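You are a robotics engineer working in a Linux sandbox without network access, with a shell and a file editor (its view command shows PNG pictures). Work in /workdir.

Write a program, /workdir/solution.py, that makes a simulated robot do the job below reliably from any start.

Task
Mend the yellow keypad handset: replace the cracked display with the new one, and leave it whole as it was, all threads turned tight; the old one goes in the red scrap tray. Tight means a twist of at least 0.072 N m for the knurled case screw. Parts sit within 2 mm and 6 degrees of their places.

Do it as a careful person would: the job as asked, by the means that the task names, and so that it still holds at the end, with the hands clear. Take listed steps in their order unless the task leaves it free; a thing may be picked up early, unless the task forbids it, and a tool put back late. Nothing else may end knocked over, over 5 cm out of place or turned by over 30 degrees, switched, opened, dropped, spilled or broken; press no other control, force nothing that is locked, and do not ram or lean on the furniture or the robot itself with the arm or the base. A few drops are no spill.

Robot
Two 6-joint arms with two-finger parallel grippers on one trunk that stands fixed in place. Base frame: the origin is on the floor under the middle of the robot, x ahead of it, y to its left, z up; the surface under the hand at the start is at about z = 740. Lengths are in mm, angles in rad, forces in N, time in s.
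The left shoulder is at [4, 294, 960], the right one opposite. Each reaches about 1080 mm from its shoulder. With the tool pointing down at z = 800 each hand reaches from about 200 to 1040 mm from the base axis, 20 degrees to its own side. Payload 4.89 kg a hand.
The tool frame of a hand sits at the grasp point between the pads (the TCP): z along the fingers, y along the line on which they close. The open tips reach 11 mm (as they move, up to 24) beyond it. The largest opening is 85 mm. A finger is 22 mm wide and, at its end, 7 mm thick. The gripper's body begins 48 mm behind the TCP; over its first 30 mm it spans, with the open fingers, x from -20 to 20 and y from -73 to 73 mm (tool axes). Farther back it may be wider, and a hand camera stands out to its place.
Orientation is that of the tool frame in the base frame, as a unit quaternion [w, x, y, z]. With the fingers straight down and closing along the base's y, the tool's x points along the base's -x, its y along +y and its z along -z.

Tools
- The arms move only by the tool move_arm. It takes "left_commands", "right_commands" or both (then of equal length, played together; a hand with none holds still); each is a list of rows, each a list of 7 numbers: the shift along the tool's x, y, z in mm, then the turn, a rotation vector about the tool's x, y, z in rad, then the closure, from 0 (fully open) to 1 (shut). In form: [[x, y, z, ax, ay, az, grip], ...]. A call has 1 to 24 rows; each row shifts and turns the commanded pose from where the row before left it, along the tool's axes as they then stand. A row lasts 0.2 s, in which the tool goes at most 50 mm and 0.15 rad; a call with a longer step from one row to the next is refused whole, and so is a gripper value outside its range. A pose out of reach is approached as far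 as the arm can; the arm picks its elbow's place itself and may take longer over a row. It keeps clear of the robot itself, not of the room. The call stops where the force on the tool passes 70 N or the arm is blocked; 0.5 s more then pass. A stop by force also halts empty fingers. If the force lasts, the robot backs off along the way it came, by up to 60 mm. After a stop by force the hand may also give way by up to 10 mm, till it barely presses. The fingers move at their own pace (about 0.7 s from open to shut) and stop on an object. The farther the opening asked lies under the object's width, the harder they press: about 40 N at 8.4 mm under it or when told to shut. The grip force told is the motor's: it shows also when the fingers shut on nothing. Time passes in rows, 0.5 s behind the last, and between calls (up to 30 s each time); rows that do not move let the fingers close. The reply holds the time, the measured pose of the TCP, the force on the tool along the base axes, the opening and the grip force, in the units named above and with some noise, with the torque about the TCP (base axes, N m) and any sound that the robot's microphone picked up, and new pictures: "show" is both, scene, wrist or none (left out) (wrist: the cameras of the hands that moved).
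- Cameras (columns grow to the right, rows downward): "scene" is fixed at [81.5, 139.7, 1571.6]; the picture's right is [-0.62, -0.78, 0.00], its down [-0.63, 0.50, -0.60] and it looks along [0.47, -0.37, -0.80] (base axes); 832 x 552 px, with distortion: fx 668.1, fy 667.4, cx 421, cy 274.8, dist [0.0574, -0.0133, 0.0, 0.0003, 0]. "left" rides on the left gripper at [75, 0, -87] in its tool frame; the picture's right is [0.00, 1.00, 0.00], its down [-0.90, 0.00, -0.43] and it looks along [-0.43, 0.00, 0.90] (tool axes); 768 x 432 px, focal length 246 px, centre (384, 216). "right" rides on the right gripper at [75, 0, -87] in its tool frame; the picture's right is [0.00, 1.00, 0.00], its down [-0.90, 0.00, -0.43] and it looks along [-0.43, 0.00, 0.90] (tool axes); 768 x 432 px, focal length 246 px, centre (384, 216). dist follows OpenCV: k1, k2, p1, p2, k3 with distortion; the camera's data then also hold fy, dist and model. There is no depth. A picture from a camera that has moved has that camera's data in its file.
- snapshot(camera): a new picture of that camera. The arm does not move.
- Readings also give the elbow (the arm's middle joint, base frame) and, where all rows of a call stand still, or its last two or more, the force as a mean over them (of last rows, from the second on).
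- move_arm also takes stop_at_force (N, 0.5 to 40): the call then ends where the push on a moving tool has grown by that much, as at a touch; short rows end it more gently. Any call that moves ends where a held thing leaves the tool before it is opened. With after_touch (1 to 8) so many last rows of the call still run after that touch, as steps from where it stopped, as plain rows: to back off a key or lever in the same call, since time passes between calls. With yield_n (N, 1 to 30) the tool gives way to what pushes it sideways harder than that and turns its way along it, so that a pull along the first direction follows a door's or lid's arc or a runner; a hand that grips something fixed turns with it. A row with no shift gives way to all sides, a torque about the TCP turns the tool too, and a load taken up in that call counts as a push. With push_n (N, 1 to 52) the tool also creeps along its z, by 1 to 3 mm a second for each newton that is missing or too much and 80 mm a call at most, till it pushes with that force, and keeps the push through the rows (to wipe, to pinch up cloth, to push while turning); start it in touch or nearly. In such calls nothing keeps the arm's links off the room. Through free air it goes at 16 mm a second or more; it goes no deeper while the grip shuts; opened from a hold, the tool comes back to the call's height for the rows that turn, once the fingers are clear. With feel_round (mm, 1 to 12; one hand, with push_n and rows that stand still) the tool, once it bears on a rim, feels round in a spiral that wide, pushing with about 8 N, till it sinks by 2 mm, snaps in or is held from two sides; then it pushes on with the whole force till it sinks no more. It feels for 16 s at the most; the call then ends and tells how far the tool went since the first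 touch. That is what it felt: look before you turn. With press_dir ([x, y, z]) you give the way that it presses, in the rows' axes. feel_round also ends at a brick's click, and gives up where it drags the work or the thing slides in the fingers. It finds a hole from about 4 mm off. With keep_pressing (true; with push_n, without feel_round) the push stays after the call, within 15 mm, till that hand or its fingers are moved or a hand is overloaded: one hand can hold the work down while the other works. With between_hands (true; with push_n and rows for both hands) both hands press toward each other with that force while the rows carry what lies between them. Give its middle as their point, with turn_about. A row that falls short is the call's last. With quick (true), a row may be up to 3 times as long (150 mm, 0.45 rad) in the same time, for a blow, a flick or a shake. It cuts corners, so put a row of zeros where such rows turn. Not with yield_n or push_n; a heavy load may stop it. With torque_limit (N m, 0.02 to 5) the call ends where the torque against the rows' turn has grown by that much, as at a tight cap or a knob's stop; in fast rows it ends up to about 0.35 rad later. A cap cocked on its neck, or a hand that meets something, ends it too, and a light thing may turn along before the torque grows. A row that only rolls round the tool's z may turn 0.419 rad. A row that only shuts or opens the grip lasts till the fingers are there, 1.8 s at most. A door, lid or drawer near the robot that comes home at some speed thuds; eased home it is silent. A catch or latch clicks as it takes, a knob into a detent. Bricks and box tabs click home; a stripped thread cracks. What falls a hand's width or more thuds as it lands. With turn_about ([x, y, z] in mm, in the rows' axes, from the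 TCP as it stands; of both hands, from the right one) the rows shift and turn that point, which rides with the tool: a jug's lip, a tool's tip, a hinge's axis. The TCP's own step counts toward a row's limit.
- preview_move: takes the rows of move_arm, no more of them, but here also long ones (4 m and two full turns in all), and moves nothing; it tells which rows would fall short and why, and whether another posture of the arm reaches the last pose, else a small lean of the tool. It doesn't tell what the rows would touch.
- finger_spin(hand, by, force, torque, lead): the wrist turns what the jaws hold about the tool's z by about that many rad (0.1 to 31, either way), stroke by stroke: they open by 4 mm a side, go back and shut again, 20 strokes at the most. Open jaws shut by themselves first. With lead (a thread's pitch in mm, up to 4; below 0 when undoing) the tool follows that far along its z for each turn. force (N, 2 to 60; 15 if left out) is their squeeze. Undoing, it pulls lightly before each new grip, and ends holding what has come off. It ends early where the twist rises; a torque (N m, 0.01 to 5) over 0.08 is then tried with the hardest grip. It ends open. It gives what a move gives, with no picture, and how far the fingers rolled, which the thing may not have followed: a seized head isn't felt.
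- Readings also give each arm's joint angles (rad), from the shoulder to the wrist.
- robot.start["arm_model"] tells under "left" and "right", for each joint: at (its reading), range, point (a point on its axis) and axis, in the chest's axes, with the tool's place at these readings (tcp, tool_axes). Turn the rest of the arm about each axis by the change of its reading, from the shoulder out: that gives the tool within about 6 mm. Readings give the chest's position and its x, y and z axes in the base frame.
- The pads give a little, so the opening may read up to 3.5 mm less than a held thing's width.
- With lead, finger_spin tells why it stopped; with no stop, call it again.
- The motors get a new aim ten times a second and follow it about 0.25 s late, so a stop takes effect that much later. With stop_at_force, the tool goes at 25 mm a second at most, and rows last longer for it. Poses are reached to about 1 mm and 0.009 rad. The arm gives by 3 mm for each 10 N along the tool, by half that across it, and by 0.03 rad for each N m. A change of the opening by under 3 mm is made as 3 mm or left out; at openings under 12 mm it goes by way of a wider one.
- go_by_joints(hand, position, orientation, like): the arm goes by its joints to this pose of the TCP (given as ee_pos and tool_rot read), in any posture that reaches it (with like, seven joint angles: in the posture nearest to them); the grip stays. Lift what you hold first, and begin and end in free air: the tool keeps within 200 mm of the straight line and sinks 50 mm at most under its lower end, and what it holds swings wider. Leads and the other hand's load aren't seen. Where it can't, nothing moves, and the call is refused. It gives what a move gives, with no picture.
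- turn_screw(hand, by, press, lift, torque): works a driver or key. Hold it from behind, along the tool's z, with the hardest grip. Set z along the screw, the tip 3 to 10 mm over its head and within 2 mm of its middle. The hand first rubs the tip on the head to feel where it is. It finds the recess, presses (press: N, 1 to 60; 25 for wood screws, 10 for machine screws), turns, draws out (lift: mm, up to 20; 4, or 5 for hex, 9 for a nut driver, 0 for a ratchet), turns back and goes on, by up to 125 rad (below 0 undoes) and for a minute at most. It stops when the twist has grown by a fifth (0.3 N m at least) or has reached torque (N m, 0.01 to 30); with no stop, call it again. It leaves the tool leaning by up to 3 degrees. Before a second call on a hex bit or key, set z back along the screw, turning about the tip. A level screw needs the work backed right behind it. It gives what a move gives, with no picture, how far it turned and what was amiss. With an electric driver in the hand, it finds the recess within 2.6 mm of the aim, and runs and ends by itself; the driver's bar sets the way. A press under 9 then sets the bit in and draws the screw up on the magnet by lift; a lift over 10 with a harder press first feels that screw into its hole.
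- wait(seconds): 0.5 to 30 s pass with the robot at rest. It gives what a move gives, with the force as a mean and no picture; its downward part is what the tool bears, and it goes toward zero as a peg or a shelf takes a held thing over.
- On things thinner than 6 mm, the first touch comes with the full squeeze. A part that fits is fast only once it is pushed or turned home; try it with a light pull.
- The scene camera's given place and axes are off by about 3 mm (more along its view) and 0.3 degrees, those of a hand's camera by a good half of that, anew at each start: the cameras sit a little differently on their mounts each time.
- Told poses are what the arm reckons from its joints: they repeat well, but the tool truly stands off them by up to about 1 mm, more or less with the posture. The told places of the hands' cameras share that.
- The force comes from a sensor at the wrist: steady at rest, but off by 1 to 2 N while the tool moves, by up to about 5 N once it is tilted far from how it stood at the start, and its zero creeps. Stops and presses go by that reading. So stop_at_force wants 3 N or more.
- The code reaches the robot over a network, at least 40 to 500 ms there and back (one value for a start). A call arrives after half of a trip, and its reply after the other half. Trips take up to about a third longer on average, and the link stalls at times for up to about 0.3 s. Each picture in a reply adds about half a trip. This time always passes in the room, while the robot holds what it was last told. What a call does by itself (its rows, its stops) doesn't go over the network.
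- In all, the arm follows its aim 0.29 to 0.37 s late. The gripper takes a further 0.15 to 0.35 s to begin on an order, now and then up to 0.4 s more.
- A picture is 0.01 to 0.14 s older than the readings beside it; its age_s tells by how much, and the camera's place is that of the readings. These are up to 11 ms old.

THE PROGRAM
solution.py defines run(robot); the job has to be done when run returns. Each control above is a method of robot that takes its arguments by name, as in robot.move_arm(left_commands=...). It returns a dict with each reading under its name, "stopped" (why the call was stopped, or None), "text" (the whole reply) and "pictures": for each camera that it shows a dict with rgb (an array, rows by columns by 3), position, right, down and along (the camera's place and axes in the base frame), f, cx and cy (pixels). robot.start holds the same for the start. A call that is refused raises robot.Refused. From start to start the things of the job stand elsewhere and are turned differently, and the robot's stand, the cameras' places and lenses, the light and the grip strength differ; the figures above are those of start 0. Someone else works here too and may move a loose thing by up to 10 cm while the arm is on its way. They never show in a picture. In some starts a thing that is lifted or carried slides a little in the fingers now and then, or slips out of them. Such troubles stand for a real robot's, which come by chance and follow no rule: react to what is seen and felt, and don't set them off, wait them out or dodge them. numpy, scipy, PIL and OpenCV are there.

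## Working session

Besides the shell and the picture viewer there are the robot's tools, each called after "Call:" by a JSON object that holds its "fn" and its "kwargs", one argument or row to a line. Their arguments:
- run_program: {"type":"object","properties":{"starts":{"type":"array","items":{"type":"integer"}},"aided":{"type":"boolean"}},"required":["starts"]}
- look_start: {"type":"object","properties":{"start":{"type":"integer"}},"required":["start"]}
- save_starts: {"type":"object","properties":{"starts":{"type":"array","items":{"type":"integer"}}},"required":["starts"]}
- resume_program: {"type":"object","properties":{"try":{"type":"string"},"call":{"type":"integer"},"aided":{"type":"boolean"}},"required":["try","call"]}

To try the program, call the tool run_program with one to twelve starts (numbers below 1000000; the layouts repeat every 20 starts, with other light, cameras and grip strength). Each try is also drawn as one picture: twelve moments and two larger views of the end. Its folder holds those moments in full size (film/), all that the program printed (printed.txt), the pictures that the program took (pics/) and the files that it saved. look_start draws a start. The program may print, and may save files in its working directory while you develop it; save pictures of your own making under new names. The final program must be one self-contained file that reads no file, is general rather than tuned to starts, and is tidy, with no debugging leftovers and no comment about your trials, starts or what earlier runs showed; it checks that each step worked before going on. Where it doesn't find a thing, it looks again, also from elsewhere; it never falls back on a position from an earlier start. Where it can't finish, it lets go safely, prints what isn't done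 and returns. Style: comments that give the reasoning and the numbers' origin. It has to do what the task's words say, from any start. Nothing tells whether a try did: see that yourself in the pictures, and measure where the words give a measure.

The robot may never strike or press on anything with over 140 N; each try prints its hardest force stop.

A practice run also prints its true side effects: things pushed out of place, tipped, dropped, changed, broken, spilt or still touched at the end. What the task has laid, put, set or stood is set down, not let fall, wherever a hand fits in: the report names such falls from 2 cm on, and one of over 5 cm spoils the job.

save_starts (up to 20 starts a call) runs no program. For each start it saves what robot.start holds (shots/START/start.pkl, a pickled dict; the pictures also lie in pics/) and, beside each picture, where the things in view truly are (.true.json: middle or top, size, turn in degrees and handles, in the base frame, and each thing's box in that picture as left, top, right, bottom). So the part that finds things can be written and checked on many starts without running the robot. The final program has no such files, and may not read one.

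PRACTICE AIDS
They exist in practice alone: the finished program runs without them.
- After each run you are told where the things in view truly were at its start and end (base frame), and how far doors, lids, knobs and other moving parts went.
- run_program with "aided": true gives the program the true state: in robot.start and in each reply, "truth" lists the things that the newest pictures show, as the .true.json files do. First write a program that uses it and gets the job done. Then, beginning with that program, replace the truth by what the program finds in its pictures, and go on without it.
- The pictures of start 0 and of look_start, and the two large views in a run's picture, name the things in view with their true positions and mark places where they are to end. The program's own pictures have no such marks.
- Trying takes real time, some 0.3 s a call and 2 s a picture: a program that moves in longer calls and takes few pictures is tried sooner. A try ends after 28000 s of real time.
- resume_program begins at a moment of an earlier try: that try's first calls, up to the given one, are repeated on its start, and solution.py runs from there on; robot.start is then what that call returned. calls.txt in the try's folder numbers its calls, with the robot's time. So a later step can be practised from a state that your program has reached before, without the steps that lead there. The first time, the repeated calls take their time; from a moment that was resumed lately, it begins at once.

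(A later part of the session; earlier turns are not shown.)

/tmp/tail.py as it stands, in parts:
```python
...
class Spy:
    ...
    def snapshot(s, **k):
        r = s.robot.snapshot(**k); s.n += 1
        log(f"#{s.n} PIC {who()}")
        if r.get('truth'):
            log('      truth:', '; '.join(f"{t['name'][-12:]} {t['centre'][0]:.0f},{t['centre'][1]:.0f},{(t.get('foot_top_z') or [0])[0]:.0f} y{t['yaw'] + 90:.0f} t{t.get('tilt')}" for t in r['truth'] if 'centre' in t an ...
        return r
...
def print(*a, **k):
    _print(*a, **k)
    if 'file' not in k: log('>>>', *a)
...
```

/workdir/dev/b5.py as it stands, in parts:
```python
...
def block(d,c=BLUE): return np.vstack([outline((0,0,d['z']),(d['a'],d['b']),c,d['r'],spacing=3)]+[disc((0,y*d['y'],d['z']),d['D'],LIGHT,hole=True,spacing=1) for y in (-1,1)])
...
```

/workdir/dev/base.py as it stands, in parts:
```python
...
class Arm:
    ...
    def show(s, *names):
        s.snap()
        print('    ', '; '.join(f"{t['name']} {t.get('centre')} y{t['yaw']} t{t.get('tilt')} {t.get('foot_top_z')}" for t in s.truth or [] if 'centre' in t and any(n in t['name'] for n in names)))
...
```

```bash
cd /workdir && cat > dev/show.sh <<'EOF'
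#!/bin/bash
# show.sh run from_pattern [to_pattern]
awk "/$2/,${3:-0}" runs/$1/debug.txt | sed -e 's/; d case screw[^;]*//g' -e 's/; cked display[^;]*//' -e 's/; spares.*//' -e 's/; screw block.*//' -e 's/<fasten<fasten_screws//' -e 's/<fasten_screws//' -e "s/\['stopped in row .* as much as was asked.*/TOUCH/" | grep -v '^      fit' | cut -c1-220
EOF
chmod +x dev/show.sh; dev/show.sh 026_start34 '^#149 '
```

```text
#149 t=311.1 take_screw n=7 [632.30 -378.80 776.90 | 6 -4 6] F=[0.3, 0.3, 0.5] Tz=0.01 w=13.6 ff=40.3 q7=-0.175 
#150 t=314.7 bring<enter<fasten n=14 [672.10 -210.50 811.40 | 2 -0 8] F=[-0.2, -0.1, 0.0] Tz=0.0 w=13.6 ff=40.6 q7=0.113 
#151 PIC look<bring<enter
      truth: new display 755,-210,762 y1 t0; lay retainer 735,-210,762 y0 t0; keypad 707,-210,767 y0 t0; iece capsule 781,-210,767 y0 t0;  front cover 735,-210,762 y0 t0; handset body 735,-210,752 y0 t0
#152 t=316.2 dab<enter n=3 [672.40 -202.90 809.50 | 2 -0 8] F=[0.3, -0.3, 0.2] Tz=-0.01 w=13.6 ff=40.6 q7=0.126 
#153 t=318.2 lower<dab<enter<fasten n=9 [672.60 -203.20 803.30 | 2 -2 8] F=[0.1, -0.5, 0.5] Tz=0.0 w=13.6 ff=40.5 q7=0.126 TOUCH
#154 t=319.5 press<dab<enter<fasten n=3 [672.70 -203.30 803.30 | 0 -2 8] F=[-0.19, -0.79, 2.63] Tz=0.0 w=13.6 ff=41.0 q7=0.126 
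>>>    enter [  0.     0.   -25.45] [ -0.46   0.23 -25.52] [  0.     0.   -24.34]
#155 t=320.8 dab<enter n=3 [672.60 -210.10 806.30 | 2 -2 -2] F=[0.1, 0.2, 0.0] Tz=-0.01 w=13.6 ff=40.7 q7=0.124 
#156 t=322.6 lower<dab<enter<fasten n=8 [672.30 -210.20 801.20 | 0 -2 -2] F=[0.6, 0.4, 0.6] Tz=0.0 w=13.6 ff=40.6 q7=0.124 TOUCH
#157 t=324.0 press<dab<enter<fasten n=3 [672.30 -210.20 801.20 | 0 -2 -2] F=[-0.29, 0.23, 2.73] Tz=0.0 w=13.6 ff=40.6 q7=0.124 
#158 t=326.1 tighten n=7 [674.10 -210.00 800.90 | 9 0 -2828] F=[4.8, 0.7, 2.4] Tz=0.01 w=13.6 ff=41.3 q7=2.948 
#159 t=331.3 tighten n=18 [672.30 -210.00 800.00 | -3 -6 3070] F=[0.0, 0.3, -0.2] Tz=-0.01 w=22.4 ff=0.1 q7=-2.951 
#160 t=335.8 tighten n=17 [672.50 -210.60 799.40 | 3 -3 -2830] F=[-0.1, -0.5, 4.0] Tz=0.01 w=13.6 ff=40.4 q7=2.953 
#161 t=340.6 tighten n=18 [672.60 -210.50 799.50 | -3 -3 3078] F=[-0.1, 0.1, 0.4] Tz=0.0 w=22.4 ff=0.1 q7=-2.955 
#162 t=345.3 tighten n=17 [672.70 -210.30 798.90 | -0 3 -2828] F=[-0.1, 0.3, -0.1] Tz=0.02 w=13.6 ff=40.8 q7=2.95 
#163 t=350.1 tighten n=18 [672.80 -210.30 800.30 | 0 -6 3072] F=[-0.1, 0.2, -0.2] Tz=0.01 w=22.0 ff=0.0 q7=-2.951 
#164 t=354.8 tighten n=17 [672.50 -210.40 799.70 | -0 -0 -2834] F=[0.3, 0.4, 3.0] Tz=0.02 w=13.6 ff=41.3 q7=2.955 
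#165 t=359.5 tighten n=18 [672.60 -210.20 800.10 | 0 -6 3076] F=[0.2, 0.1, 0.0] Tz=0.01 w=22.0 ff=0.1 q7=-2.955 
#166 t=364.1 tighten n=17 [672.60 -210.40 799.40 | 3 -3 -2832] F=[-0.1, 0.3, 3.2] Tz=0.02 w=13.6 ff=40.4 q7=2.953 
#167 t=368.8 tighten n=18 [672.40 -210.50 800.20 | -6 -3 3076] F=[-0.4, 0.0, 0.0] Tz=0.01 w=22.4 ff=0.1 q7=-2.955 
#168 t=372.0 tighten n=9 [673.90 -210.00 800.00 | -2 -4 505] F=[3.3, 2.4, 1.5] Tz=0.01 w=13.6 ff=40.4 q7=-0.384 
#169 t=372.9 tighten n=1 [673.90 -210.30 800.00 | 0 -6 162] F=[4.2, -0.2, 1.9] Tz=0.01 w=13.6 ff=41.0 q7=-0.04 
#170 t=373.8 tighten n=1 [673.90 -210.40 799.70 | 2 -8 -192] F=[4.2, 0.4, 1.5] Tz=0.02 w=13.6 ff=40.7 q7=0.312 
#171 t=375.0 tighten n=1 [673.80 -210.70 799.60 | 2 -6 -545] F=[3.7, 0.3, 2.0] Tz=0.02 w=13.6 ff=40.3 q7=0.665 
#172 t=376.1 tighten n=1 [673.70 -211.20 799.60 | 4 -6 -892] F=[3.8, 0.3, 2.1] Tz=0.03 w=13.6 ff=41.0 q7=1.012 
#173 t=377.1 tighten n=1 [673.50 -211.20 799.60 | 2 -9 -1243] F=[1.9, -1.9, 3.0] Tz=0.07 w=13.6 ff=40.6 q7=1.365 
#174 t=378.0 tighten n=1 [673.40 -210.70 799.50 | 2 -4 -1591] F=[1.5, -0.6, 3.5] Tz=0.1 w=13.6 ff=40.7 q7=1.712 
#175 t=379.1 tighten n=1 [673.30 -210.40 799.40 | 5 -0 -1941] F=[3.3, 1.7, 2.8] Tz=0.06 w=13.6 ff=40.6 q7=2.061 
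#176 t=380.1 tighten n=1 [672.50 -210.70 799.40 | 13 -5 -2286] F=[3.1, -1.4, 2.3] Tz=0.1 w=13.6 ff=40.8 q7=2.407 
#177 t=381.0 tighten n=1 [672.50 -210.40 799.20 | 3 -3 -2636] F=[-0.1, -0.3, 3.1] Tz=0.09 w=13.6 ff=40.6 q7=2.756 
#178 t=385.6 tighten n=17 [672.50 -210.20 800.30 | -9 -0 3072] F=[0.1, 0.1, -0.3] Tz=0.01 w=22.4 ff=0.1 q7=-2.95 
#179 t=387.3 tighten n=3 [673.00 -210.00 800.10 | -8 3 2724] F=[-0.1, 0.3, 3.4] Tz=0.09 w=13.6 ff=40.9 q7=-2.602 
#180 t=388.2 tighten n=1 [672.80 -209.70 799.90 | -3 -5 2373] F=[0.1, 0.5, 2.9] Tz=0.11 w=13.6 ff=40.8 q7=-2.251 
#181 t=392.8 feel_height n=13 [672.30 -210.20 809.40 | 2 -0 4] F=[0.0, 0.1, 0.0] Tz=0.0 w=0.0 ff=30.7 q7=0.117 
#182 t=394.7 lower<feel_height n=8 [672.60 -210.20 804.20 | 2 -0 4] F=[0.3, 0.2, 0.8] Tz=0.01 w=0.0 ff=30.6 q7=0.117 TOUCH
#183 t=396.0 press<feel_height n=3 [672.70 -210.20 804.20 | 2 -0 4] F=[-0.27, 0.11, 2.55] Tz=0.01 w=0.0 ff=30.8 q7=0.117 
>>> lower screw: twist 0.093 N m, head -0.0 mm against before
#184 t=399.2 locate<take_screw<fasten n=9 [633.40 -359.60 811.80 | 4 -2 4] F=[0.0, 0.7, 0.0] Tz=0.01 w=22.0 ff=0.1 q7=-0.134 
#185 PIC look<look<locate<take_screw<fasten
      truth: new display 759,-211,763 y-1 t1; lay retainer 735,-210,762 y0 t1; keypad 707,-210,768 y-1 t1;  front cover 735,-211,762 y0 t0
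#186 t=400.7 locate<take_screw<fasten n=3 [632.80 -338.20 811.40 | 2 0 -14] F=[0.0, -0.1, 0.0] Tz=0.01 w=22.0 ff=0.2 q7=-0.079 
#187 PIC look<look<locate<take_screw<fasten
      truth: new display 759,-211,763 y-1 t1; lay retainer 735,-210,762 y0 t1; keypad 707,-210,768 y-1 t1;  front cover 735,-211,762 y0 t0
#188 t=402.6 take_screw n=5 [633.00 -338.30 785.20 | -2 2 -1588] F=[-0.2, 0.6, 0.3] Tz=0.0 w=22.0 ff=0.1 q7=1.496 
#189 t=404.0 lower<take_screw n=3 [632.90 -338.40 776.80 | -2 2 -1585] F=[0.1, 0.3, 0.4] Tz=0.01 w=22.0 ff=0.1 q7=1.494 
#190 t=408.1 take_screw n=7 [632.90 -338.20 776.80 | 2 0 -14] F=[-0.5, 0.2, -0.2] Tz=0.01 w=13.6 ff=40.3 q7=-0.079 
#191 t=412.1 bring<enter<fasten n=16 [794.00 -209.70 811.60 | 2 2 2] F=[-0.5, -0.3, 0.2] Tz=0.0 w=13.6 ff=40.8 q7=0.099 
#192 PIC look<bring<enter
      truth: new display 759,-211,763 y-1 t1; lay retainer 735,-210,762 y0 t1; keypad 707,-210,768 y-1 t1; iece capsule 782,-211,768 y0 t0;  front cover 735,-211,762 y0 t0; handset body 735,-210,752 y0 t0; d scrap tray 7
#193 t=413.6 dab<enter n=3 [794.10 -203.70 809.10 | 2 2 2] F=[0.0, -0.2, 0.2] Tz=0.01 w=13.6 ff=41.1 q7=0.108 
#194 t=415.4 lower<dab<enter<fasten n=9 [793.90 -203.80 804.10 | 2 2 2] F=[-0.1, -0.1, 1.1] Tz=0.02 w=13.6 ff=40.8 q7=0.108 TOUCH
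#195 t=416.8 press<dab<enter<fasten n=3 [793.90 -203.80 804.00 | 2 2 2] F=[-0.41, -0.1, 2.63] Tz=0.01 w=13.6 ff=40.9 q7=0.108 
>>>    enter [  0.     0.   -25.35] [ -0.78   0.07 -25.65] [  0.     0.   -25.04]
#196 t=418.1 dab<enter n=3 [793.20 -210.50 807.10 | 2 2 2] F=[-0.1, -0.1, 0.1] Tz=0.0 w=13.6 ff=40.7 q7=0.099 
#197 t=420.0 lower<dab<enter<fasten n=8 [794.70 -210.50 801.30 | 2 2 2] F=[0.4, 0.5, 1.6] Tz=0.01 w=13.6 ff=41.0 q7=0.098 TOUCH
#198 t=421.4 press<dab<enter<fasten n=3 [794.60 -210.50 801.30 | 4 -0 2] F=[2.24, 1.59, 2.32] Tz=0.01 w=13.6 ff=40.6 q7=0.098 
#199 t=423.5 tighten n=7 [795.20 -210.40 801.20 | 3 -6 -2850] F=[3.6, 0.3, 1.5] Tz=0.02 w=13.6 ff=40.6 q7=2.953 
#200 t=428.7 tighten n=18 [793.60 -210.30 799.90 | 0 0 3054] F=[0.2, -0.3, 0.1] Tz=0.0 w=22.0 ff=0.1 q7=-2.953 
#201 t=433.2 tighten n=17 [793.80 -210.90 799.40 | 6 -3 -2853] F=[0.2, 1.4, 0.7] Tz=0.01 w=13.6 ff=40.8 q7=2.953 
#202 t=437.9 tighten n=18 [793.60 -210.30 799.90 | 0 -3 3052] F=[0.1, 0.1, 0.2] Tz=0.01 w=22.4 ff=0.0 q7=-2.95 
#203 t=442.5 tighten n=17 [793.90 -210.50 799.20 | -3 -6 -2848] F=[-0.4, 0.7, 3.0] Tz=0.01 w=13.6 ff=41.2 q7=2.951 
#204 t=447.2 tighten n=18 [793.70 -210.40 799.70 | 0 0 3056] F=[0.0, -0.1, 0.0] Tz=-0.01 w=22.4 ff=0.0 q7=-2.951 
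#205 t=451.8 tighten n=17 [793.80 -210.50 799.00 | -0 -6 -2848] F=[-0.1, 0.6, 0.6] Tz=0.02 w=13.6 ff=40.5 q7=2.951 
#206 t=456.5 tighten n=18 [793.70 -210.60 799.90 | 3 3 3052] F=[0.2, 0.0, 0.5] Tz=0.0 w=22.4 ff=0.1 q7=-2.95 
#207 t=461.2 tighten n=17 [793.80 -210.50 799.20 | 3 -3 -2846] F=[0.3, 0.3, 0.6] Tz=0.01 w=13.6 ff=41.1 q7=2.95 
#208 t=466.0 tighten n=18 [793.80 -210.50 799.70 | 0 3 3054] F=[0.3, -0.4, -0.5] Tz=0.01 w=22.0 ff=0.0 q7=-2.951 
#209 t=469.3 tighten n=9 [795.10 -210.20 799.50 | -2 -6 505] F=[4.2, 0.2, 1.8] Tz=0.09 w=13.6 ff=40.7 q7=-0.401 
#210 t=470.4 tighten n=1 [793.90 -210.60 799.40 | 0 -4 158] F=[-0.6, -0.2, 3.5] Tz=0.11 w=13.2 ff=40.9 q7=-0.056 
#211 t=471.3 tighten n=1 [793.80 -210.20 799.20 | 0 -4 -194] F=[0.1, 1.3, 2.6] Tz=0.09 w=13.6 ff=40.6 q7=0.297 
#212 t=472.2 tighten n=1 [794.20 -209.80 799.10 | 0 -4 -540] F=[-0.1, 2.4, 2.9] Tz=0.1 w=13.6 ff=40.8 q7=0.644 
#213 t=476.0 feel_height n=9 [793.50 -210.40 809.40 | 2 -2 2] F=[-0.2, -0.1, 0.0] Tz=0.0 w=0.0 ff=33.1 q7=0.099 
#214 t=478.0 lower<feel_height n=8 [793.60 -210.40 804.30 | 2 -2 2] F=[-0.1, 0.0, 0.7] Tz=0.02 w=0.0 ff=33.2 q7=0.099 TOUCH
#215 t=479.3 press<feel_height n=3 [793.60 -210.40 804.30 | 2 -4 2] F=[-0.26, -0.12, 2.47] Tz=0.03 w=0.0 ff=31.3 q7=0.099 
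>>> upper screw: twist 0.094 N m, head +0.1 mm against before
>>> done: turn the case screws tight
#216 t=480.2 withdraw n=1 [793.60 -210.30 811.30 | 2 -2 2] F=[-0.1, 0.1, -0.3] Tz=-0.02 w=0.0 ff=32.8 q7=0.099 
#217 t=482.8 withdraw n=7 [793.90 -210.40 939.60 | -4 -2 2] F=[0.4, -0.2, 0.0] Tz=0.0 w=10.8 ff=0.2 q7=0.101 
```

```bash
cd /workdir && dev/show.sh 026_start35 '==== step 7' | head -90
```

```text
==== step 7 at call 135
#136 t=294.2 locate<pick<move n=10 [701.20 27.10 812.10 | -4 -2 202] F=[0.4, 0.1, -0.2] Tz=0.0 w=69.3 ff=0.0 q7=0.236 
#137 PIC look<look<locate<pick<move
      truth: new display 705,-210,762 y0 t0; lay retainer 685,-210,762 y-1 t0; keypad 657,-210,767 y-1 t0;  front cover 702,28,749 y12 t0
#138 t=295.6 pick<move<fit_cover n=3 [701.90 27.10 778.70 | -2 -2 212] F=[-0.8, 0.5, -0.1] Tz=0.01 w=69.3 ff=0.1 q7=0.223 
#139 t=296.9 lower<pick<move<fit_cover n=3 [701.60 27.10 770.90 | -2 -2 212] F=[-0.8, -0.1, -0.4] Tz=0.0 w=69.3 ff=0.1 q7=0.223 
#140 t=298.9 pick<move<fit_cover n=1 [701.60 27.10 771.00 | -2 -2 212] F=[-1.12, -0.37, 0.13] Tz=0.01 w=57.9 ff=39.0 q7=0.223 
#141 t=302.9 bring<put<move n=16 [684.60 -210.80 800.40 | 0 6 2] F=[0.0, 0.9, -0.4] Tz=0.01 w=57.9 ff=39.4 q7=0.115 
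#142 PIC look<bring<put<move<fit_cover
      truth: new display 705,-210,762 y0 t0; lay retainer 685,-210,762 y-1 t0; keypad 657,-210,767 y-1 t0; iece capsule 732,-210,767 y-1 t0;  front cover 685,-211,778 y0 t0; handset body 685,-210,752 y0 t0
#143 t=304.3 put<move<fit_cover n=3 [684.80 -210.60 797.30 | -2 -2 0] F=[0.3, 0.4, -0.6] Tz=0.01 w=57.9 ff=38.8 q7=0.119 
#144 t=305.9 lower<put<move<fit_cover n=11 [684.60 -210.70 793.20 | -2 -2 0] F=[-0.2, 0.4, -0.5] Tz=0.02 w=57.9 ff=39.7 q7=0.119 TOUCH
#145 t=307.2 press<put<move<fit_cover n=3 [684.80 -210.70 792.20 | -2 -2 0] F=[0.31, 0.18, -0.11] Tz=0.02 w=57.9 ff=39.5 q7=0.119 
>>>    put cover [ 0.72 -0.51  8.33 -0.   -0.   -0.  ]
#146 t=308.5 bring<put<move n=3 [684.50 -210.40 800.80 | -2 -2 0] F=[-0.05, 0.05, -0.75] Tz=0.0 w=57.9 ff=39.2 q7=0.119 
#147 PIC look<bring<put<move<fit_cover
      truth: new display 705,-210,762 y0 t0; lay retainer 685,-210,762 y-1 t0; keypad 657,-210,767 y-1 t0; iece capsule 732,-210,767 y-1 t0;  front cover 685,-211,779 y0 t0; handset body 685,-210,752 y0 t0
#148 t=309.9 put<move<fit_cover n=3 [684.50 -210.20 796.90 | -2 -2 6] F=[-0.1, 0.2, -1.4] Tz=0.02 w=57.9 ff=39.2 q7=0.113 
#149 t=312.8 lower<put<move<fit_cover n=11 [684.40 -210.10 783.70 | -2 -2 6] F=[0.9, 0.0, 0.4] Tz=0.01 w=57.9 ff=39.1 q7=0.113 TOUCH
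#150 t=314.1 press<put<move<fit_cover n=3 [684.50 -210.00 783.70 | 0 -2 6] F=[0.73, -0.34, 2.1] Tz=0.02 w=57.9 ff=39.1 q7=0.113 
>>>    put cover [ 0.54  0.16 -0.25 -0.   -0.    0.  ]
#151 t=316.9 locate<sits<move n=6 [684.20 -211.20 811.90 | 0 -4 -2] F=[0.6, -0.8, 0.0] Tz=0.01 w=68.7 ff=0.0 q7=0.12 
#152 PIC look<look<locate<sits<move
      truth: new display 705,-210,762 y0 t0; lay retainer 685,-210,762 y0 t0; keypad 657,-210,767 y-1 t0; iece capsule 732,-210,767 y0 t0;  front cover 685,-210,762 y0 t0; handset body 685,-210,752 y0 t0
>>>    sits cover [ 0.27  0.21 -0.21] [-1.39 -2.28  4.53]
>>> done: put back the cover
==== step 8 at call 152
#153 t=320.4 locate<take_screw<fasten n=9 [584.00 -361.30 811.70 | 4 -6 6] F=[0.6, 0.1, 0.1] Tz=-0.01 w=22.5 ff=0.1 q7=-0.155 
#154 PIC look<look<locate<take_screw<fasten
      truth: new display 705,-210,762 y0 t0; lay retainer 685,-210,762 y0 t0; keypad 657,-210,767 y-1 t0;  front cover 685,-210,762 y0 t0
#155 t=321.8 locate<take_screw<fasten n=3 [583.80 -382.20 811.40 | 4 -6 -2] F=[0.8, -0.3, 0.0] Tz=0.01 w=22.5 ff=0.0 q7=-0.187 
#156 PIC look<look<locate<take_screw<fasten
      truth: new display 705,-210,762 y0 t0; lay retainer 685,-210,762 y0 t0; keypad 657,-210,767 y-1 t0;  front cover 685,-210,762 y0 t0
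#157 t=323.7 take_screw n=5 [583.80 -382.30 785.40 | 4 2 -1574] F=[0.8, -0.1, 0.5] Tz=0.02 w=22.5 ff=0.0 q7=1.386 
#158 t=325.0 lower<take_screw n=3 [584.10 -382.20 777.80 | 4 2 -1571] F=[0.0, 0.1, 0.2] Tz=0.02 w=22.5 ff=0.0 q7=1.382 
#159 t=328.9 take_screw n=7 [583.70 -382.50 777.10 | 4 -2 4] F=[-0.6, -0.1, 0.3] Tz=0.02 w=13.5 ff=40.6 q7=-0.192 
#160 t=332.6 bring<enter<fasten n=15 [622.50 -210.00 811.60 | 2 -2 4] F=[-0.6, -0.4, -0.6] Tz=0.01 w=13.5 ff=39.8 q7=0.129 
#161 PIC look<bring<enter
      truth: new display 705,-210,762 y0 t0; lay retainer 685,-210,762 y0 t0; keypad 657,-210,767 y-1 t0; iece capsule 732,-210,767 y0 t0;  front cover 685,-210,762 y0 t0; handset body 685,-210,752 y0 t0
#162 t=334.2 dab<enter n=3 [623.60 -204.00 809.90 | 2 -2 4] F=[0.1, -0.5, -0.7] Tz=0.02 w=13.5 ff=39.3 q7=0.138 
#163 t=336.1 lower<dab<enter<fasten n=9 [623.50 -204.00 804.00 | 2 -2 4] F=[-0.8, -0.5, 0.4] Tz=0.02 w=13.5 ff=40.0 q7=0.138 TOUCH
#164 t=337.4 press<dab<enter<fasten n=3 [623.50 -204.10 803.90 | 0 -2 4] F=[-1.09, -0.95, 2.76] Tz=0.01 w=13.5 ff=39.8 q7=0.138 
>>>    enter [  0.     0.   -25.25] [  0.59  -0.4  -25.18] [  0.     0.   -24.54]
#165 t=338.7 dab<enter n=3 [623.20 -210.70 806.80 | 2 -2 4] F=[0.1, 0.2, -0.7] Tz=0.0 w=13.5 ff=39.3 q7=0.127 
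#166 t=340.5 lower<dab<enter<fasten n=8 [623.60 -210.50 802.10 | 0 -4 4] F=[0.0, 0.5, 0.7] Tz=0.02 w=13.5 ff=40.0 q7=0.127 TOUCH
#167 t=341.8 press<dab<enter<fasten n=3 [623.60 -210.60 802.10 | 4 -4 4] F=[0.37, 2.56, 2.37] Tz=0.01 w=13.5 ff=39.8 q7=0.126 
#168 t=343.9 tighten n=7 [623.70 -210.80 801.90 | 3 9 -2818] F=[1.2, 3.4, 2.7] Tz=0.03 w=13.5 ff=39.9 q7=2.946 
#169 t=349.0 tighten n=18 [623.40 -211.00 799.70 | 3 3 3082] F=[-0.6, 0.0, 1.0] Tz=0.01 w=22.5 ff=0.1 q7=-2.951 
#170 t=353.5 tighten n=17 [623.30 -210.80 799.20 | 3 3 -2828] F=[0.8, 0.0, -0.2] Tz=0.02 w=13.5 ff=40.0 q7=2.957 
#171 t=358.2 tighten n=18 [623.40 -211.00 800.20 | -3 -0 3086] F=[-0.6, -0.3, 0.0] Tz=0.0 w=22.5 ff=0.1 q7=-2.955 
#172 t=362.7 tighten n=17 [623.30 -210.60 799.40 | 3 -3 -2822] F=[0.1, 0.8, 2.0] Tz=0.02 w=13.5 ff=40.3 q7=2.953 
#173 t=367.4 tighten n=18 [623.60 -211.70 799.70 | 3 3 3082] F=[-0.7, 1.0, 0.3] Tz=0.0 w=21.9 ff=0.0 q7=-2.951 
#174 t=371.9 tighten n=17 [623.70 -210.80 799.00 | 3 6 -2822] F=[2.1, 3.5, -0.2] Tz=0.04 w=13.5 ff=40.0 q7=2.95 
#175 t=376.6 tighten n=18 [623.80 -210.90 799.50 | 0 0 3082] F=[0.0, 0.1, -0.1] Tz=0.01 w=21.9 ff=0.1 q7=-2.951 
#176 t=381.3 tighten n=17 [623.80 -210.70 799.00 | 6 3 -2822] F=[0.2, 3.2, 1.3] Tz=0.02 w=13.5 ff=40.3 q7=2.951 
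#177 t=386.4 tighten n=18 [623.50 -211.20 800.10 | 0 -9 3080] F=[-0.5, -0.5, -1.0] Tz=0.01 w=22.5 ff=0.0 q7=-2.953 
#178 t=389.6 tighten n=9 [623.40 -210.70 799.70 | 0 2 516] F=[1.0, 0.2, 2.2] Tz=0.1 w=13.5 ff=39.8 q7=-0.386 
#179 t=390.5 tighten n=1 [622.70 -210.60 799.50 | 4 2 168] F=[-2.3, 2.2, 3.0] Tz=0.12 w=13.5 ff=40.1 q7=-0.037 
#180 t=391.4 tighten n=1 [623.50 -210.50 799.50 | 8 -0 -186] F=[-0.8, 3.7, 2.4] Tz=0.12 w=13.5 ff=39.8 q7=0.314 
#181 t=392.3 tighten n=1 [623.10 -210.30 799.30 | 6 -0 -532] F=[0.2, 3.3, 2.8] Tz=0.11 w=13.5 ff=39.8 q7=0.661 
#182 t=396.2 feel_height n=9 [623.40 -211.60 809.60 | 4 4 4] F=[-0.2, 0.4, -0.7] Tz=0.0 w=0.0 ff=29.0 q7=0.124 
#183 t=397.9 lower<feel_height n=8 [623.50 -211.40 805.10 | 4 4 4] F=[-0.6, 0.1, 0.1] Tz=0.01 w=0.0 ff=28.9 q7=0.124 TOUCH
#184 t=399.2 press<feel_height n=3 [623.50 -211.40 805.10 | 4 2 4] F=[-0.98, -0.17, 2.5] Tz=0.0 w=0.0 ff=29.3 q7=0.124 
>>> lower screw: twist 0.106 N m, head +0.5 mm against before
#185 t=402.3 locate<take_screw<fasten n=9 [584.50 -361.20 811.60 | 2 -6 4] F=[-0.4, 0.3, -0.4] Tz=-0.01 w=21.9 ff=0.0 q7=-0.15 
#186 PIC look<look<locate<take_screw<fasten
      truth: new display 705,-210,762 y0 t0; lay retainer 685,-211,762 y0 t0; keypad 657,-211,767 y-1 t0;  front cover 685,-211,762 y-1 t1
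#187 t=403.8 locate<take_screw<fasten n=3 [584.90 -343.10 811.50 | 0 -6 4] F=[-0.2, -0.4, 0.0] Tz=-0.01 w=21.9 ff=0.0 q7=-0.113 
#188 PIC look<look<locate<take_screw<fasten
      truth: new display 705,-210,762 y0 t0; lay retainer 685,-211,762 y0 t0; keypad 657,-211,767 y-1 t0;  front cover 685,-211,762 y-1 t1
#189 t=405.6 take_screw n=5 [584.00 -342.60 785.10 | 2 -7 -1568] F=[-0.1, -0.4, -1.0] Tz=0.01 w=21.9 ff=0.0 q7=1.459 
#190 t=406.9 lower<take_screw n=3 [584.20 -342.80 777.10 | 2 -4 -1565] F=[0.7, -0.2, -0.2] Tz=0.03 w=21.9 ff=0.1 q7=1.456 
#191 t=410.8 take_screw n=7 [584.40 -342.70 777.30 | 2 -2 6] F=[0.5, -0.3, 0.0] Tz=0.0 w=13.5 ff=39.8 q7=-0.115 
#192 t=414.7 bring<enter<fasten n=16 [745.30 -210.30 812.60 | 2 -2 6] F=[0.0, -1.1, -1.0] Tz=0.0 w=13.5 ff=40.3 q7=0.105 
#193 PIC look<bring<enter
      truth: new display 705,-210,762 y0 t0; lay retainer 685,-211,762 y0 t0; keypad 657,-211,767 y-1 t0; iece capsule 732,-211,767 y0 t0;  front cover 685,-211,762 y-1 t1; handset body 685,-210,752 y0 t0; d scrap tray 7
#194 t=416.1 dab<enter n=2 [745.60 -206.50 810.50 | 2 -2 -14] F=[0.3, 0.2, -0.2] Tz=0.01 w=13.5 ff=39.8 q7=0.127 
#195 t=417.7 lower<dab<enter<fasten n=9 [745.50 -206.10 807.10 | 2 -2 -12] F=[-0.2, 0.0, 0.4] Tz=0.02 w=13.5 ff=40.0 q7=0.127 TOUCH
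#196 t=419.0 press<dab<enter<fasten n=3 [745.50 -206.10 807.10 | 2 -2 -12] F=[-0.36, -0.31, 2.36] Tz=0.03 w=13.5 ff=40.3 q7=0.127 
>>>    enter [  0.     0.   -25.45] [ -0.55  -0.42 -25.67] [  0.     0.   -27.74]
#197 t=420.3 bring<enter<fasten n=3 [745.50 -212.40 815.00 | 2 -2 -12] F=[0.0, 0.3, -1.1] Tz=0.0 w=13.5 ff=40.0 q7=0.117 
#198 PIC look<bring<enter
      truth: new display 705,-210,762 y0 t0; lay retainer 685,-211,762 y0 t0; keypad 657,-211,767 y-1 t0; iece capsule 732,-211,767 y0 t0;  front cover 685,-211,762 y-1 t1; handset body 685,-210,752 y0 t0; d scrap tray 7
#199 t=421.7 dab<enter n=2 [744.30 -212.20 810.50 | 2 -2 -12] F=[-0.3, 0.0, -0.5] Tz=0.02 w=13.5 ff=39.8 q7=0.119 
#200 t=423.9 lower<dab<enter<fasten n=8 [745.00 -211.10 803.00 | 6 -4 -12] F=[1.0, 2.2, 0.8] Tz=0.01 w=13.5 ff=39.6 q7=0.119 TOUCH
#201 t=425.1 press<dab<enter<fasten n=3 [745.00 -211.20 803.00 | 6 -6 -12] F=[1.67, 4.26, 2.04] Tz=0.01 w=13.5 ff=39.8 q7=0.117 
#202 t=427.2 tighten n=7 [744.90 -211.20 802.50 | 3 9 -2850] F=[2.5, 5.5, 1.6] Tz=0.03 w=13.5 ff=40.4 q7=2.957 
#203 t=432.4 tighten n=18 [745.00 -213.00 800.20 | -6 -0 3060] F=[-0.2, 0.1, -0.2] Tz=0.01 w=21.9 ff=0.1 q7=-2.953 
#204 t=436.9 tighten n=17 [745.20 -211.00 799.60 | -0 9 -2843] F=[1.8, 5.2, 0.3] Tz=0.03 w=13.5 ff=39.5 q7=2.948 
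#205 t=442.0 tighten n=18 [744.60 -212.70 800.30 | 0 0 3052] F=[0.3, 0.2, -0.5] Tz=0.02 w=22.5 ff=0.1 q7=-2.946 
```

```bash
cd /workdir && dev/show.sh 026_start37 '==== step 7' | head -75
```

```text
==== step 7 at call 130
#131 t=327.9 locate<pick<move n=10 [641.80 32.60 811.90 | 4 -4 210] F=[-0.3, 0.0, 0.9] Tz=0.0 w=69.1 ff=0.1 q7=0.269 
#132 PIC look<look<locate<pick<move
      truth: new display 655,-210,762 y0 t0; lay retainer 635,-210,762 y0 t0; keypad 607,-210,767 y0 t0;  front cover 643,31,749 y12 t0
#133 t=330.2 pick<move<fit_cover n=3 [641.90 32.70 779.20 | 2 0 208] F=[-0.7, -0.2, 0.3] Tz=-0.01 w=69.1 ff=0.1 q7=0.269 
#134 t=331.9 lower<pick<move<fit_cover n=3 [641.80 32.90 771.10 | 2 -2 208] F=[0.0, 0.4, 0.8] Tz=0.0 w=69.1 ff=0.0 q7=0.271 
#135 t=333.4 lower<pick<move<fit_cover n=2 [641.80 32.90 770.70 | 2 -2 208] F=[-0.2, 0.5, 1.4] Tz=0.0 w=69.1 ff=0.0 q7=0.271 
#136 t=334.9 lower<pick<move<fit_cover n=2 [641.80 32.90 770.60 | 2 -2 208] F=[-0.4, 0.8, 0.9] Tz=0.01 w=69.1 ff=0.0 q7=0.271 
#137 t=337.5 pick<move<fit_cover n=1 [641.70 33.00 770.70 | 2 -2 208] F=[-0.57, 0.59, 0.88] Tz=0.0 w=58.0 ff=30.8 q7=0.271 
#138 t=342.1 bring<put<move n=17 [633.60 -208.60 800.80 | 2 -6 0] F=[-0.6, 0.0, 0.7] Tz=-0.01 w=58.0 ff=30.6 q7=0.133 
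#139 PIC look<bring<put<move<fit_cover
      truth: new display 655,-210,762 y0 t0; lay retainer 635,-210,762 y0 t0; keypad 607,-210,767 y0 t0; iece capsule 682,-210,767 y0 t0;  front cover 634,-209,779 y0 t1; handset body 635,-210,752 y0 t0
#140 t=344.3 put<move<fit_cover n=3 [633.00 -208.80 796.40 | 2 2 2] F=[0.0, 0.0, 0.7] Tz=0.0 w=58.0 ff=30.6 q7=0.129 
#141 t=346.3 lower<put<move<fit_cover n=11 [633.30 -208.80 793.00 | 2 -0 2] F=[-0.1, 0.2, 2.4] Tz=-0.01 w=58.0 ff=30.8 q7=0.129 TOUCH
#142 t=348.0 press<put<move<fit_cover n=3 [633.30 -208.70 792.80 | 2 -2 2] F=[-0.57, 0.05, 2.91] Tz=-0.01 w=58.0 ff=31.3 q7=0.129 
>>>    put cover [-0.25  0.64  9.25  0.   -0.   -0.  ]
#143 t=349.6 bring<put<move n=3 [633.40 -208.80 799.90 | 2 2 2] F=[0.1, 0.41, 0.74] Tz=-0.02 w=58.0 ff=30.9 q7=0.129 
#144 PIC look<bring<put<move<fit_cover
      truth: new display 655,-210,762 y0 t0; lay retainer 635,-210,762 y0 t0; keypad 607,-210,767 y0 t0; iece capsule 682,-210,767 y0 t0;  front cover 634,-209,778 y0 t0; handset body 635,-210,752 y0 t0
#145 t=351.9 put<move<fit_cover n=3 [634.10 -209.30 796.70 | 2 2 0] F=[-0.1, 0.3, 1.0] Tz=0.0 w=58.0 ff=30.8 q7=0.131 
#146 t=355.3 lower<put<move<fit_cover n=11 [634.60 -209.10 783.60 | 2 -0 0] F=[-0.2, -0.1, 1.2] Tz=-0.02 w=58.0 ff=30.9 q7=0.131 TOUCH
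#147 t=357.2 press<put<move<fit_cover n=3 [633.80 -209.60 783.50 | 4 0 0] F=[-0.31, 0.61, 3.36] Tz=-0.06 w=58.0 ff=30.2 q7=0.127 
>>>    put cover [ 0.04 -0.29 -0.14  0.   -0.   -0.  ]
#148 t=359.9 locate<sits<move n=6 [633.80 -208.10 811.10 | 4 0 0] F=[-0.4, 0.0, 0.9] Tz=-0.02 w=69.1 ff=0.1 q7=0.131 
#149 PIC look<look<locate<sits<move
      truth: new display 655,-210,762 y0 t0; lay retainer 635,-210,762 y0 t0; keypad 607,-210,767 y0 t0; iece capsule 682,-210,767 y0 t0;  front cover 634,-210,762 y0 t0; handset body 635,-210,752 y0 t0
>>>    sits cover [-0.02 -0.45 -0.22] [-0.5   1.01 -1.33]
>>> done: put back the cover
==== step 8 at call 149
#150 t=364.2 locate<take_screw<fasten n=9 [535.30 -358.80 811.00 | 6 0 0] F=[0.1, 0.7, 1.3] Tz=-0.01 w=22.0 ff=0.0 q7=-0.159 
#151 PIC look<look<locate<take_screw<fasten
      truth: new display 655,-210,762 y0 t0; lay retainer 635,-210,762 y0 t0; keypad 607,-210,767 y0 t0;  front cover 634,-210,762 y0 t0
#152 t=366.4 locate<take_screw<fasten n=3 [535.80 -376.80 810.80 | 6 0 0] F=[0.2, 0.6, 0.9] Tz=-0.01 w=22.0 ff=0.0 q7=-0.197 
#153 PIC look<look<locate<take_screw<fasten
      truth: new display 655,-210,762 y0 t0; lay retainer 635,-210,762 y0 t0; keypad 607,-210,767 y0 t0;  front cover 634,-210,762 y0 t0
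#154 t=369.1 take_screw n=5 [535.80 -377.60 784.70 | 2 -0 -1569] F=[-0.6, -0.1, 1.0] Tz=0.01 w=22.0 ff=0.0 q7=1.372 
#155 t=370.8 lower<take_screw n=3 [535.60 -377.80 776.70 | 2 -0 -1569] F=[-0.5, -0.2, 0.4] Tz=0.0 w=22.0 ff=0.1 q7=1.372 
#156 t=374.9 take_screw n=7 [535.60 -377.80 777.00 | 6 4 4] F=[-0.2, -0.3, 1.3] Tz=0.0 w=13.6 ff=39.1 q7=-0.202 
#157 t=378.9 bring<enter<fasten n=14 [573.10 -208.20 812.10 | 6 4 4] F=[-0.1, -0.2, 0.3] Tz=-0.01 w=13.6 ff=39.0 q7=0.141 
#158 PIC look<bring<enter
      truth: new display 655,-210,762 y0 t0; lay retainer 635,-210,762 y0 t0; keypad 607,-210,767 y0 t0; iece capsule 682,-210,767 y0 t0;  front cover 634,-210,762 y0 t0; handset body 635,-210,752 y0 t0
#159 t=381.3 dab<enter n=3 [572.80 -201.40 809.40 | 6 4 4] F=[-0.6, 0.4, 0.8] Tz=0.0 w=13.6 ff=38.8 q7=0.154 
#160 t=383.6 lower<dab<enter<fasten n=9 [573.10 -201.60 803.40 | 4 4 4] F=[-0.6, -0.3, 1.7] Tz=0.0 w=13.6 ff=38.8 q7=0.154 TOUCH
#161 t=385.4 press<dab<enter<fasten n=3 [572.50 -202.50 803.40 | 4 2 4] F=[-0.12, -0.04, 3.22] Tz=0.0 w=13.6 ff=38.8 q7=0.154 
>>>    enter [  0.     0.   -25.75] [  0.15   0.2  -25.71] [  0.     0.   -24.64]
#162 t=387.2 dab<enter n=3 [572.80 -208.30 806.60 | 6 4 4] F=[-0.3, 0.3, 0.6] Tz=-0.01 w=13.6 ff=39.2 q7=0.141 
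#163 t=389.2 lower<dab<enter<fasten n=8 [573.00 -209.60 801.00 | 6 6 4] F=[0.2, -0.4, 1.4] Tz=-0.03 w=13.6 ff=38.6 q7=0.14 TOUCH
#164 t=390.9 press<dab<enter<fasten n=3 [572.80 -209.50 801.00 | 4 2 4] F=[1.26, -1.9, 3.22] Tz=-0.01 w=13.6 ff=39.0 q7=0.141 
#165 t=393.4 tighten n=7 [573.50 -209.40 800.70 | 3 -6 -2806] F=[1.5, -2.0, 3.3] Tz=0.01 w=13.6 ff=38.7 q7=2.955 
#166 t=398.5 tighten n=18 [572.30 -208.80 799.60 | -3 -6 3094] F=[0.1, 0.2, 0.1] Tz=-0.01 w=22.3 ff=0.0 q7=-2.95 
#167 t=403.4 tighten n=17 [572.40 -209.60 798.90 | -0 -3 -2806] F=[-0.8, -2.6, 3.6] Tz=0.0 w=13.6 ff=39.0 q7=2.951 
#168 t=408.9 tighten n=18 [572.30 -208.10 800.30 | 0 0 3094] F=[-0.4, -0.1, 0.6] Tz=-0.02 w=22.3 ff=0.1 q7=-2.946 
#169 t=413.8 tighten n=17 [572.60 -209.50 799.40 | -3 -9 -2800] F=[-0.7, -2.7, 3.9] Tz=-0.01 w=13.6 ff=38.9 q7=2.948 
#170 t=419.2 tighten n=18 [572.60 -208.60 800.00 | 0 -0 3102] F=[-0.5, -0.1, 0.5] Tz=-0.01 w=22.0 ff=0.2 q7=-2.955 
#171 t=424.1 tighten n=17 [572.80 -209.40 799.20 | -3 -6 -2806] F=[-1.5, -3.6, 4.0] Tz=-0.01 w=13.6 ff=38.7 q7=2.953 
#172 t=429.6 tighten n=18 [572.70 -208.60 799.50 | 6 0 3096] F=[-0.2, 0.0, 0.5] Tz=-0.01 w=22.0 ff=0.0 q7=-2.95 
#173 t=434.6 tighten n=17 [572.90 -209.40 798.90 | -6 -6 -2808] F=[-0.6, -2.7, 1.4] Tz=0.0 w=13.6 ff=38.6 q7=2.955 
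#174 t=439.6 tighten n=18 [572.60 -208.20 800.20 | 3 -0 3102] F=[-0.2, 0.0, 0.0] Tz=-0.01 w=22.3 ff=0.0 q7=-2.955 
#175 t=443.0 tighten n=9 [573.70 -209.20 799.30 | 0 -4 509] F=[1.8, -2.4, 2.5] Tz=0.06 w=13.6 ff=39.3 q7=-0.363 
#176 t=444.4 tighten n=1 [573.30 -209.40 799.20 | -2 -4 162] F=[1.9, -2.4, 3.2] Tz=0.07 w=13.6 ff=38.5 q7=-0.016 
#177 t=445.6 tighten n=1 [572.80 -209.30 799.00 | 0 -2 -186] F=[0.6, -2.1, 3.1] Tz=0.11 w=13.6 ff=38.9 q7=0.333 
#178 t=447.0 tighten n=1 [572.00 -208.70 799.00 | 4 6 -537] F=[-0.3, 0.1, 1.1] Tz=0.08 w=13.6 ff=38.7 q7=0.681 
#179 t=448.2 tighten n=1 [572.20 -208.20 799.10 | 4 4 -880] F=[1.2, 1.9, 0.8] Tz=0.12 w=13.6 ff=38.7 q7=1.026 
#180 t=452.8 feel_height n=10 [572.90 -208.90 809.30 | 2 2 2] F=[0.1, 0.1, 0.3] Tz=-0.01 w=0.0 ff=30.8 q7=0.143 
#181 t=454.9 lower<feel_height n=8 [573.00 -209.00 804.40 | 2 2 0] F=[-0.7, -0.1, 1.1] Tz=-0.01 w=0.0 ff=31.5 q7=0.145 TOUCH
#182 t=456.6 press<feel_height n=3 [573.10 -209.00 804.40 | 2 -0 0] F=[-0.84, -0.12, 3.3] Tz=0.0 w=0.0 ff=28.1 q7=0.145 
>>> lower screw: twist 0.107 N m, head +0.4 mm against before
#183 t=460.0 locate<take_screw<fasten n=9 [534.40 -358.70 811.00 | 4 0 0] F=[-0.6, 0.5, 0.5] Tz=-0.02 w=22.0 ff=0.0 q7=-0.157 
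#184 PIC look<look<locate<take_screw<fasten
      truth: new display 657,-210,762 y1 t2; lay retainer 635,-209,762 y1 t2; keypad 607,-209,767 y1 t2;  front cover 634,-209,762 y1 t1
#185 t=462.3 locate<take_screw<fasten n=3 [535.40 -336.10 811.00 | 2 -0 0] F=[0.2, -0.1, 0.5] Tz=-0.01 w=22.0 ff=0.1 q7=-0.108 
#186 PIC look<look<locate<take_screw<fasten
      truth: new display 657,-210,762 y1 t2; lay retainer 635,-209,762 y1 t2; keypad 607,-209,767 y1 t2;  front cover 634,-209,762 y1 t1
#187 t=464.9 take_screw n=5 [535.90 -336.50 784.80 | 2 2 -1568] F=[-0.4, 0.1, 0.5] Tz=-0.01 w=22.0 ff=0.0 q7=1.459 
#188 t=466.6 lower<take_screw n=3 [536.20 -336.90 777.00 | 2 -0 -1565] F=[-0.1, 0.4, 0.7] Tz=0.0 w=22.0 ff=0.2 q7=1.457 
```

```bash
cd /workdir && for s in 28 29 30 31 33 38 39; do echo "--- $s"; dev/show.sh 026_start$s '==== step 8' '/lower screw: twist/' | grep -B30 feel_height | grep 'tighten n=[0-9] ' | tail -9 | cut -d' ' -f1,4-15 ; dev/show.sh 026_start$s 'lower screw: twist' | grep truth | head -1; done
```

```text
--- 28
#181 n=1 [623.90 -209.70 799.80 | 0 6 154] F=[-3.2, -0.5, 1.9] Tz=0.0
#182 n=1 [624.00 -209.60 799.80 | 0 8 -196] F=[-3.7, -0.9, 2.3] Tz=0.0
#183 n=1 [624.00 -209.50 799.80 | 2 6 -545] F=[-3.2, -0.9, 2.5] Tz=0.0
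#184 n=1 [624.10 -209.50 799.70 | 4 6 -893] F=[-3.6, 1.0, 2.5] Tz=-0.01
#185 n=1 [624.30 -209.40 799.70 | 0 6 -1244] F=[-3.2, 0.9, 2.5] Tz=0.0
#186 n=1 [624.40 -209.50 799.60 | -0 9 -1593] F=[-3.4, 0.9, 2.1] Tz=0.03
#187 n=1 [624.40 -209.70 799.60 | -5 7 -1939] F=[-1.7, 0.9, 2.7] Tz=0.08
#188 n=1 [624.80 -209.60 799.60 | -0 8 -2286] F=[0.0, 1.8, -0.7] Tz=0.11
#189 n=1 [625.30 -209.60 799.60 | -3 11 -2636] F=[-2.0, 0.7, -0.2] Tz=0.11
      truth: new display 705,-210,762 y0 t0; lay retainer 685,-210,762 y0 t0; keypad 658,-210,767 y-1 t0;  front cover 686,-210,762 y0 t0
--- 29
#169 n=1 [573.70 -210.20 798.50 | 4 2 160] F=[-1.7, 2.1, 3.1] Tz=0.0
#170 n=1 [573.70 -210.40 798.40 | -4 4 -192] F=[-2.3, 2.5, 2.8] Tz=0.0
#171 n=1 [573.50 -210.50 798.40 | -2 4 -543] F=[-1.6, 1.0, 2.8] Tz=0.0
#172 n=1 [573.50 -210.50 798.30 | 0 2 -892] F=[-0.7, 0.6, 1.8] Tz=0.0
#173 n=1 [573.60 -210.60 798.30 | -2 4 -1237] F=[-1.7, 2.9, 3.2] Tz=0.0
#174 n=1 [573.60 -210.50 798.30 | -2 2 -1588] F=[-1.4, -0.2, 2.9] Tz=0.01
#175 n=1 [573.60 -210.50 798.20 | -5 5 -1932] F=[-2.4, 1.3, 3.4] Tz=0.12
#176 n=1 [573.30 -210.60 798.10 | -3 0 -2286] F=[-0.9, 0.7, 0.4] Tz=0.11
#177 n=1 [572.90 -210.60 798.20 | -3 3 -2636] F=[-2.5, 1.2, -0.7] Tz=0.14
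      truth: new display 655,-210,762 y0 t0; lay retainer 635,-211,762 y0 t0; keypad 607,-211,767 y0 t0;  front cover 635,-211,762 y0 t0
--- 30
#180 n=1 [574.30 -260.30 800.20 | 0 -4 172] F=[-0.6, -0.5, 2.6] Tz=0.01
#181 n=1 [574.30 -260.40 800.10 | 0 -4 -170] F=[-0.2, -0.5, 2.9] Tz=0.0
#182 n=1 [574.30 -260.50 800.10 | 0 -4 -524] F=[-0.3, -0.5, 2.0] Tz=0.03
#183 n=1 [574.30 -260.70 800.00 | 2 -0 -878] F=[-0.8, -0.8, 3.6] Tz=0.01
#184 n=1 [574.20 -260.70 800.00 | 2 -2 -1223] F=[-0.6, -1.0, 3.4] Tz=0.02
#185 n=1 [574.00 -260.70 800.00 | 2 -2 -1572] F=[-0.3, -0.6, 3.4] Tz=0.05
#186 n=1 [573.90 -260.60 799.90 | 2 -2 -1923] F=[-0.1, -1.3, 3.6] Tz=0.14
#187 n=1 [573.90 -260.50 799.70 | -0 -3 -2272] F=[-0.8, -0.7, 2.9] Tz=0.1
#188 n=1 [574.10 -260.50 799.60 | -0 -3 -2624] F=[-0.1, -0.9, 0.9] Tz=0.12
      truth: new display 655,-260,762 y0 t0; lay retainer 635,-260,762 y0 t0; keypad 607,-260,767 y0 t0;  front cover 635,-260,762 y0 t0
--- 31
#172 n=9 [573.60 -209.30 799.90 | -4 2 505] F=[-2.2, -2.8, 2.8] Tz=0.04
#173 n=1 [573.60 -209.20 799.90 | -2 2 158] F=[-1.9, -2.6, 2.7] Tz=0.04
#174 n=1 [573.50 -209.20 799.80 | 0 -2 -194] F=[-1.4, -2.7, 2.3] Tz=0.03
#175 n=1 [573.60 -209.10 799.80 | 0 -2 -543] F=[-0.5, -0.6, 2.1] Tz=0.04
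#176 n=1 [573.60 -209.00 799.70 | 0 -2 -893] F=[-0.5, -0.1, 2.8] Tz=0.03
#177 n=1 [573.70 -208.90 799.70 | -2 -2 -1240] F=[-0.4, 0.1, 2.0] Tz=0.05
#178 n=1 [573.90 -208.90 799.70 | -0 -2 -1591] F=[-0.5, -0.5, 3.2] Tz=0.06
#179 n=1 [574.00 -208.90 799.60 | -0 -2 -1936] F=[-0.5, -0.5, 2.4] Tz=0.17
#180 n=1 [574.10 -208.90 799.40 | -3 -3 -2286] F=[-0.3, -0.4, 2.2] Tz=0.17
      truth: new display 655,-210,762 y0 t0; lay retainer 635,-210,762 y0 t0; keypad 608,-209,767 y0 t0;  front cover 636,-210,762 y0 t0
--- 33
#186 n=1 [573.50 -209.70 800.60 | -2 8 138] F=[-7.9, -3.7, 4.1] Tz=0.0
#187 n=1 [573.30 -209.50 800.40 | 0 8 -208] F=[-5.0, -2.7, 4.1] Tz=0.0
#188 n=1 [573.50 -209.20 800.20 | 0 8 -559] F=[-6.5, -0.6, 3.3] Tz=-0.01
#189 n=1 [574.10 -208.80 800.20 | -2 6 -907] F=[-5.7, -1.0, 3.2] Tz=0.0
#190 n=1 [574.40 -208.60 800.10 | -2 2 -1263] F=[-3.2, 0.2, 2.7] Tz=0.0
#191 n=1 [574.90 -208.60 800.10 | -0 2 -1610] F=[-2.2, 0.3, 2.9] Tz=0.04
#192 n=1 [575.40 -208.90 800.10 | 2 5 -1958] F=[0.5, 1.2, 1.9] Tz=0.14
#193 n=1 [575.60 -209.00 799.70 | -3 -0 -2312] F=[0.9, -0.2, 3.4] Tz=0.09
#194 n=1 [575.60 -209.20 799.60 | -3 -0 -2659] F=[1.6, -0.9, -0.1] Tz=0.1
      truth: new display 655,-210,762 y0 t0; lay retainer 635,-210,762 y0 t0; keypad 607,-210,767 y0 t0;  front cover 635,-210,762 y0 t0
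--- 38
#176 n=1 [573.60 -209.50 799.50 | 4 -2 166] F=[0.2, -0.3, 3.8] Tz=0.04
#177 n=1 [573.60 -209.60 799.50 | 2 -2 -184] F=[0.2, 0.2, 2.8] Tz=0.02
#178 n=1 [573.50 -209.60 799.40 | 2 -2 -537] F=[-0.5, -0.4, 3.7] Tz=0.03
#179 n=1 [573.50 -209.70 799.40 | 0 -2 -889] F=[-0.1, 0.5, 3.8] Tz=0.03
#180 n=1 [573.40 -209.70 799.30 | 0 -2 -1233] F=[-0.2, -0.1, 4.2] Tz=0.04
#181 n=1 [573.30 -209.70 799.30 | -0 -2 -1588] F=[-1.8, -0.2, 3.9] Tz=0.06
#182 n=1 [573.30 -209.80 799.30 | 5 5 -1933] F=[-0.1, 0.3, 4.4] Tz=0.14
#183 n=1 [573.20 -209.70 799.10 | 5 5 -2281] F=[0.7, 1.0, 3.7] Tz=0.17
#184 n=1 [572.90 -209.60 799.00 | 3 3 -2628] F=[-0.7, 0.6, 0.3] Tz=0.12
      truth: new display 655,-210,762 y0 t0; lay retainer 635,-210,762 y0 t0; keypad 607,-210,767 y0 t0;  front cover 635,-210,762 y0 t0
--- 39
#178 n=1 [623.90 -260.80 799.30 | 0 -4 -872] F=[2.3, -1.8, 1.9] Tz=0.01
#179 n=1 [623.70 -260.80 799.20 | -2 -6 -1223] F=[2.1, -1.5, 3.0] Tz=0.02
#180 n=1 [623.60 -260.80 799.20 | -2 -2 -1574] F=[2.0, -3.0, 1.9] Tz=0.02
#181 n=1 [623.40 -260.20 799.20 | -0 -7 -1923] F=[2.5, -0.7, 1.9] Tz=0.1
#182 n=1 [623.60 -260.10 799.20 | 5 -5 -2268] F=[3.2, -0.6, 1.8] Tz=0.1
#183 n=1 [623.70 -260.10 799.00 | -0 5 -2618] F=[0.4, -1.4, -0.2] Tz=0.07
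#185 n=3 [623.60 -260.20 799.70 | -5 -3 2646] F=[3.0, -0.5, 0.9] Tz=0.09
#186 n=1 [623.50 -259.90 799.50 | -5 -3 2298] F=[-0.1, 0.4, 1.5] Tz=0.1
#187 n=1 [623.70 -259.90 799.40 | 0 -2 1951] F=[1.7, 1.2, 3.0] Tz=0.12
      truth: new display 705,-260,762 y0 t0; lay retainer 685,-260,762 y0 t0; keypad 656,-260,767 y0 t0;  front cover 684,-260,762 y0 t0
```

```bash
cd /workdir && cat > solution.py <<'EOF'
def run(robot):
    r = robot.snapshot(camera='right')
    for t in r.get('truth', []):
        if any(n in t['name'] for n in ('new display', 'retainer', 'cover', 'case screw', 'keypad', 'earpiece c', 'handset')):
            print({k: v for k, v in t.items() if k not in ('box', 'size', 'handles')})
EOF
sed -n 1,3p runs/026_start37/calls.txt | cut -c1-300; sed -n '163,182p' runs/026_start37/calls.txt | cut -c1-200
```

```text
1 2.9 s move_arm
2 5.6 s move_arm
3 5.9 s snapshot
163 389.2 s move_arm
164 390.9 s move_arm
165 393.4 s move_arm
166 398.5 s move_arm
167 403.4 s move_arm
168 408.9 s move_arm
169 413.8 s move_arm
170 419.2 s move_arm
171 424.1 s move_arm
172 429.6 s move_arm
173 434.6 s move_arm
174 439.6 s move_arm
175 443.0 s move_arm
176 444.4 s move_arm
177 445.6 s move_arm
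178 447.0 s move_arm
179 448.2 s move_arm
180 452.8 s move_arm
181 454.9 s move_arm
182 456.6 s move_arm
```

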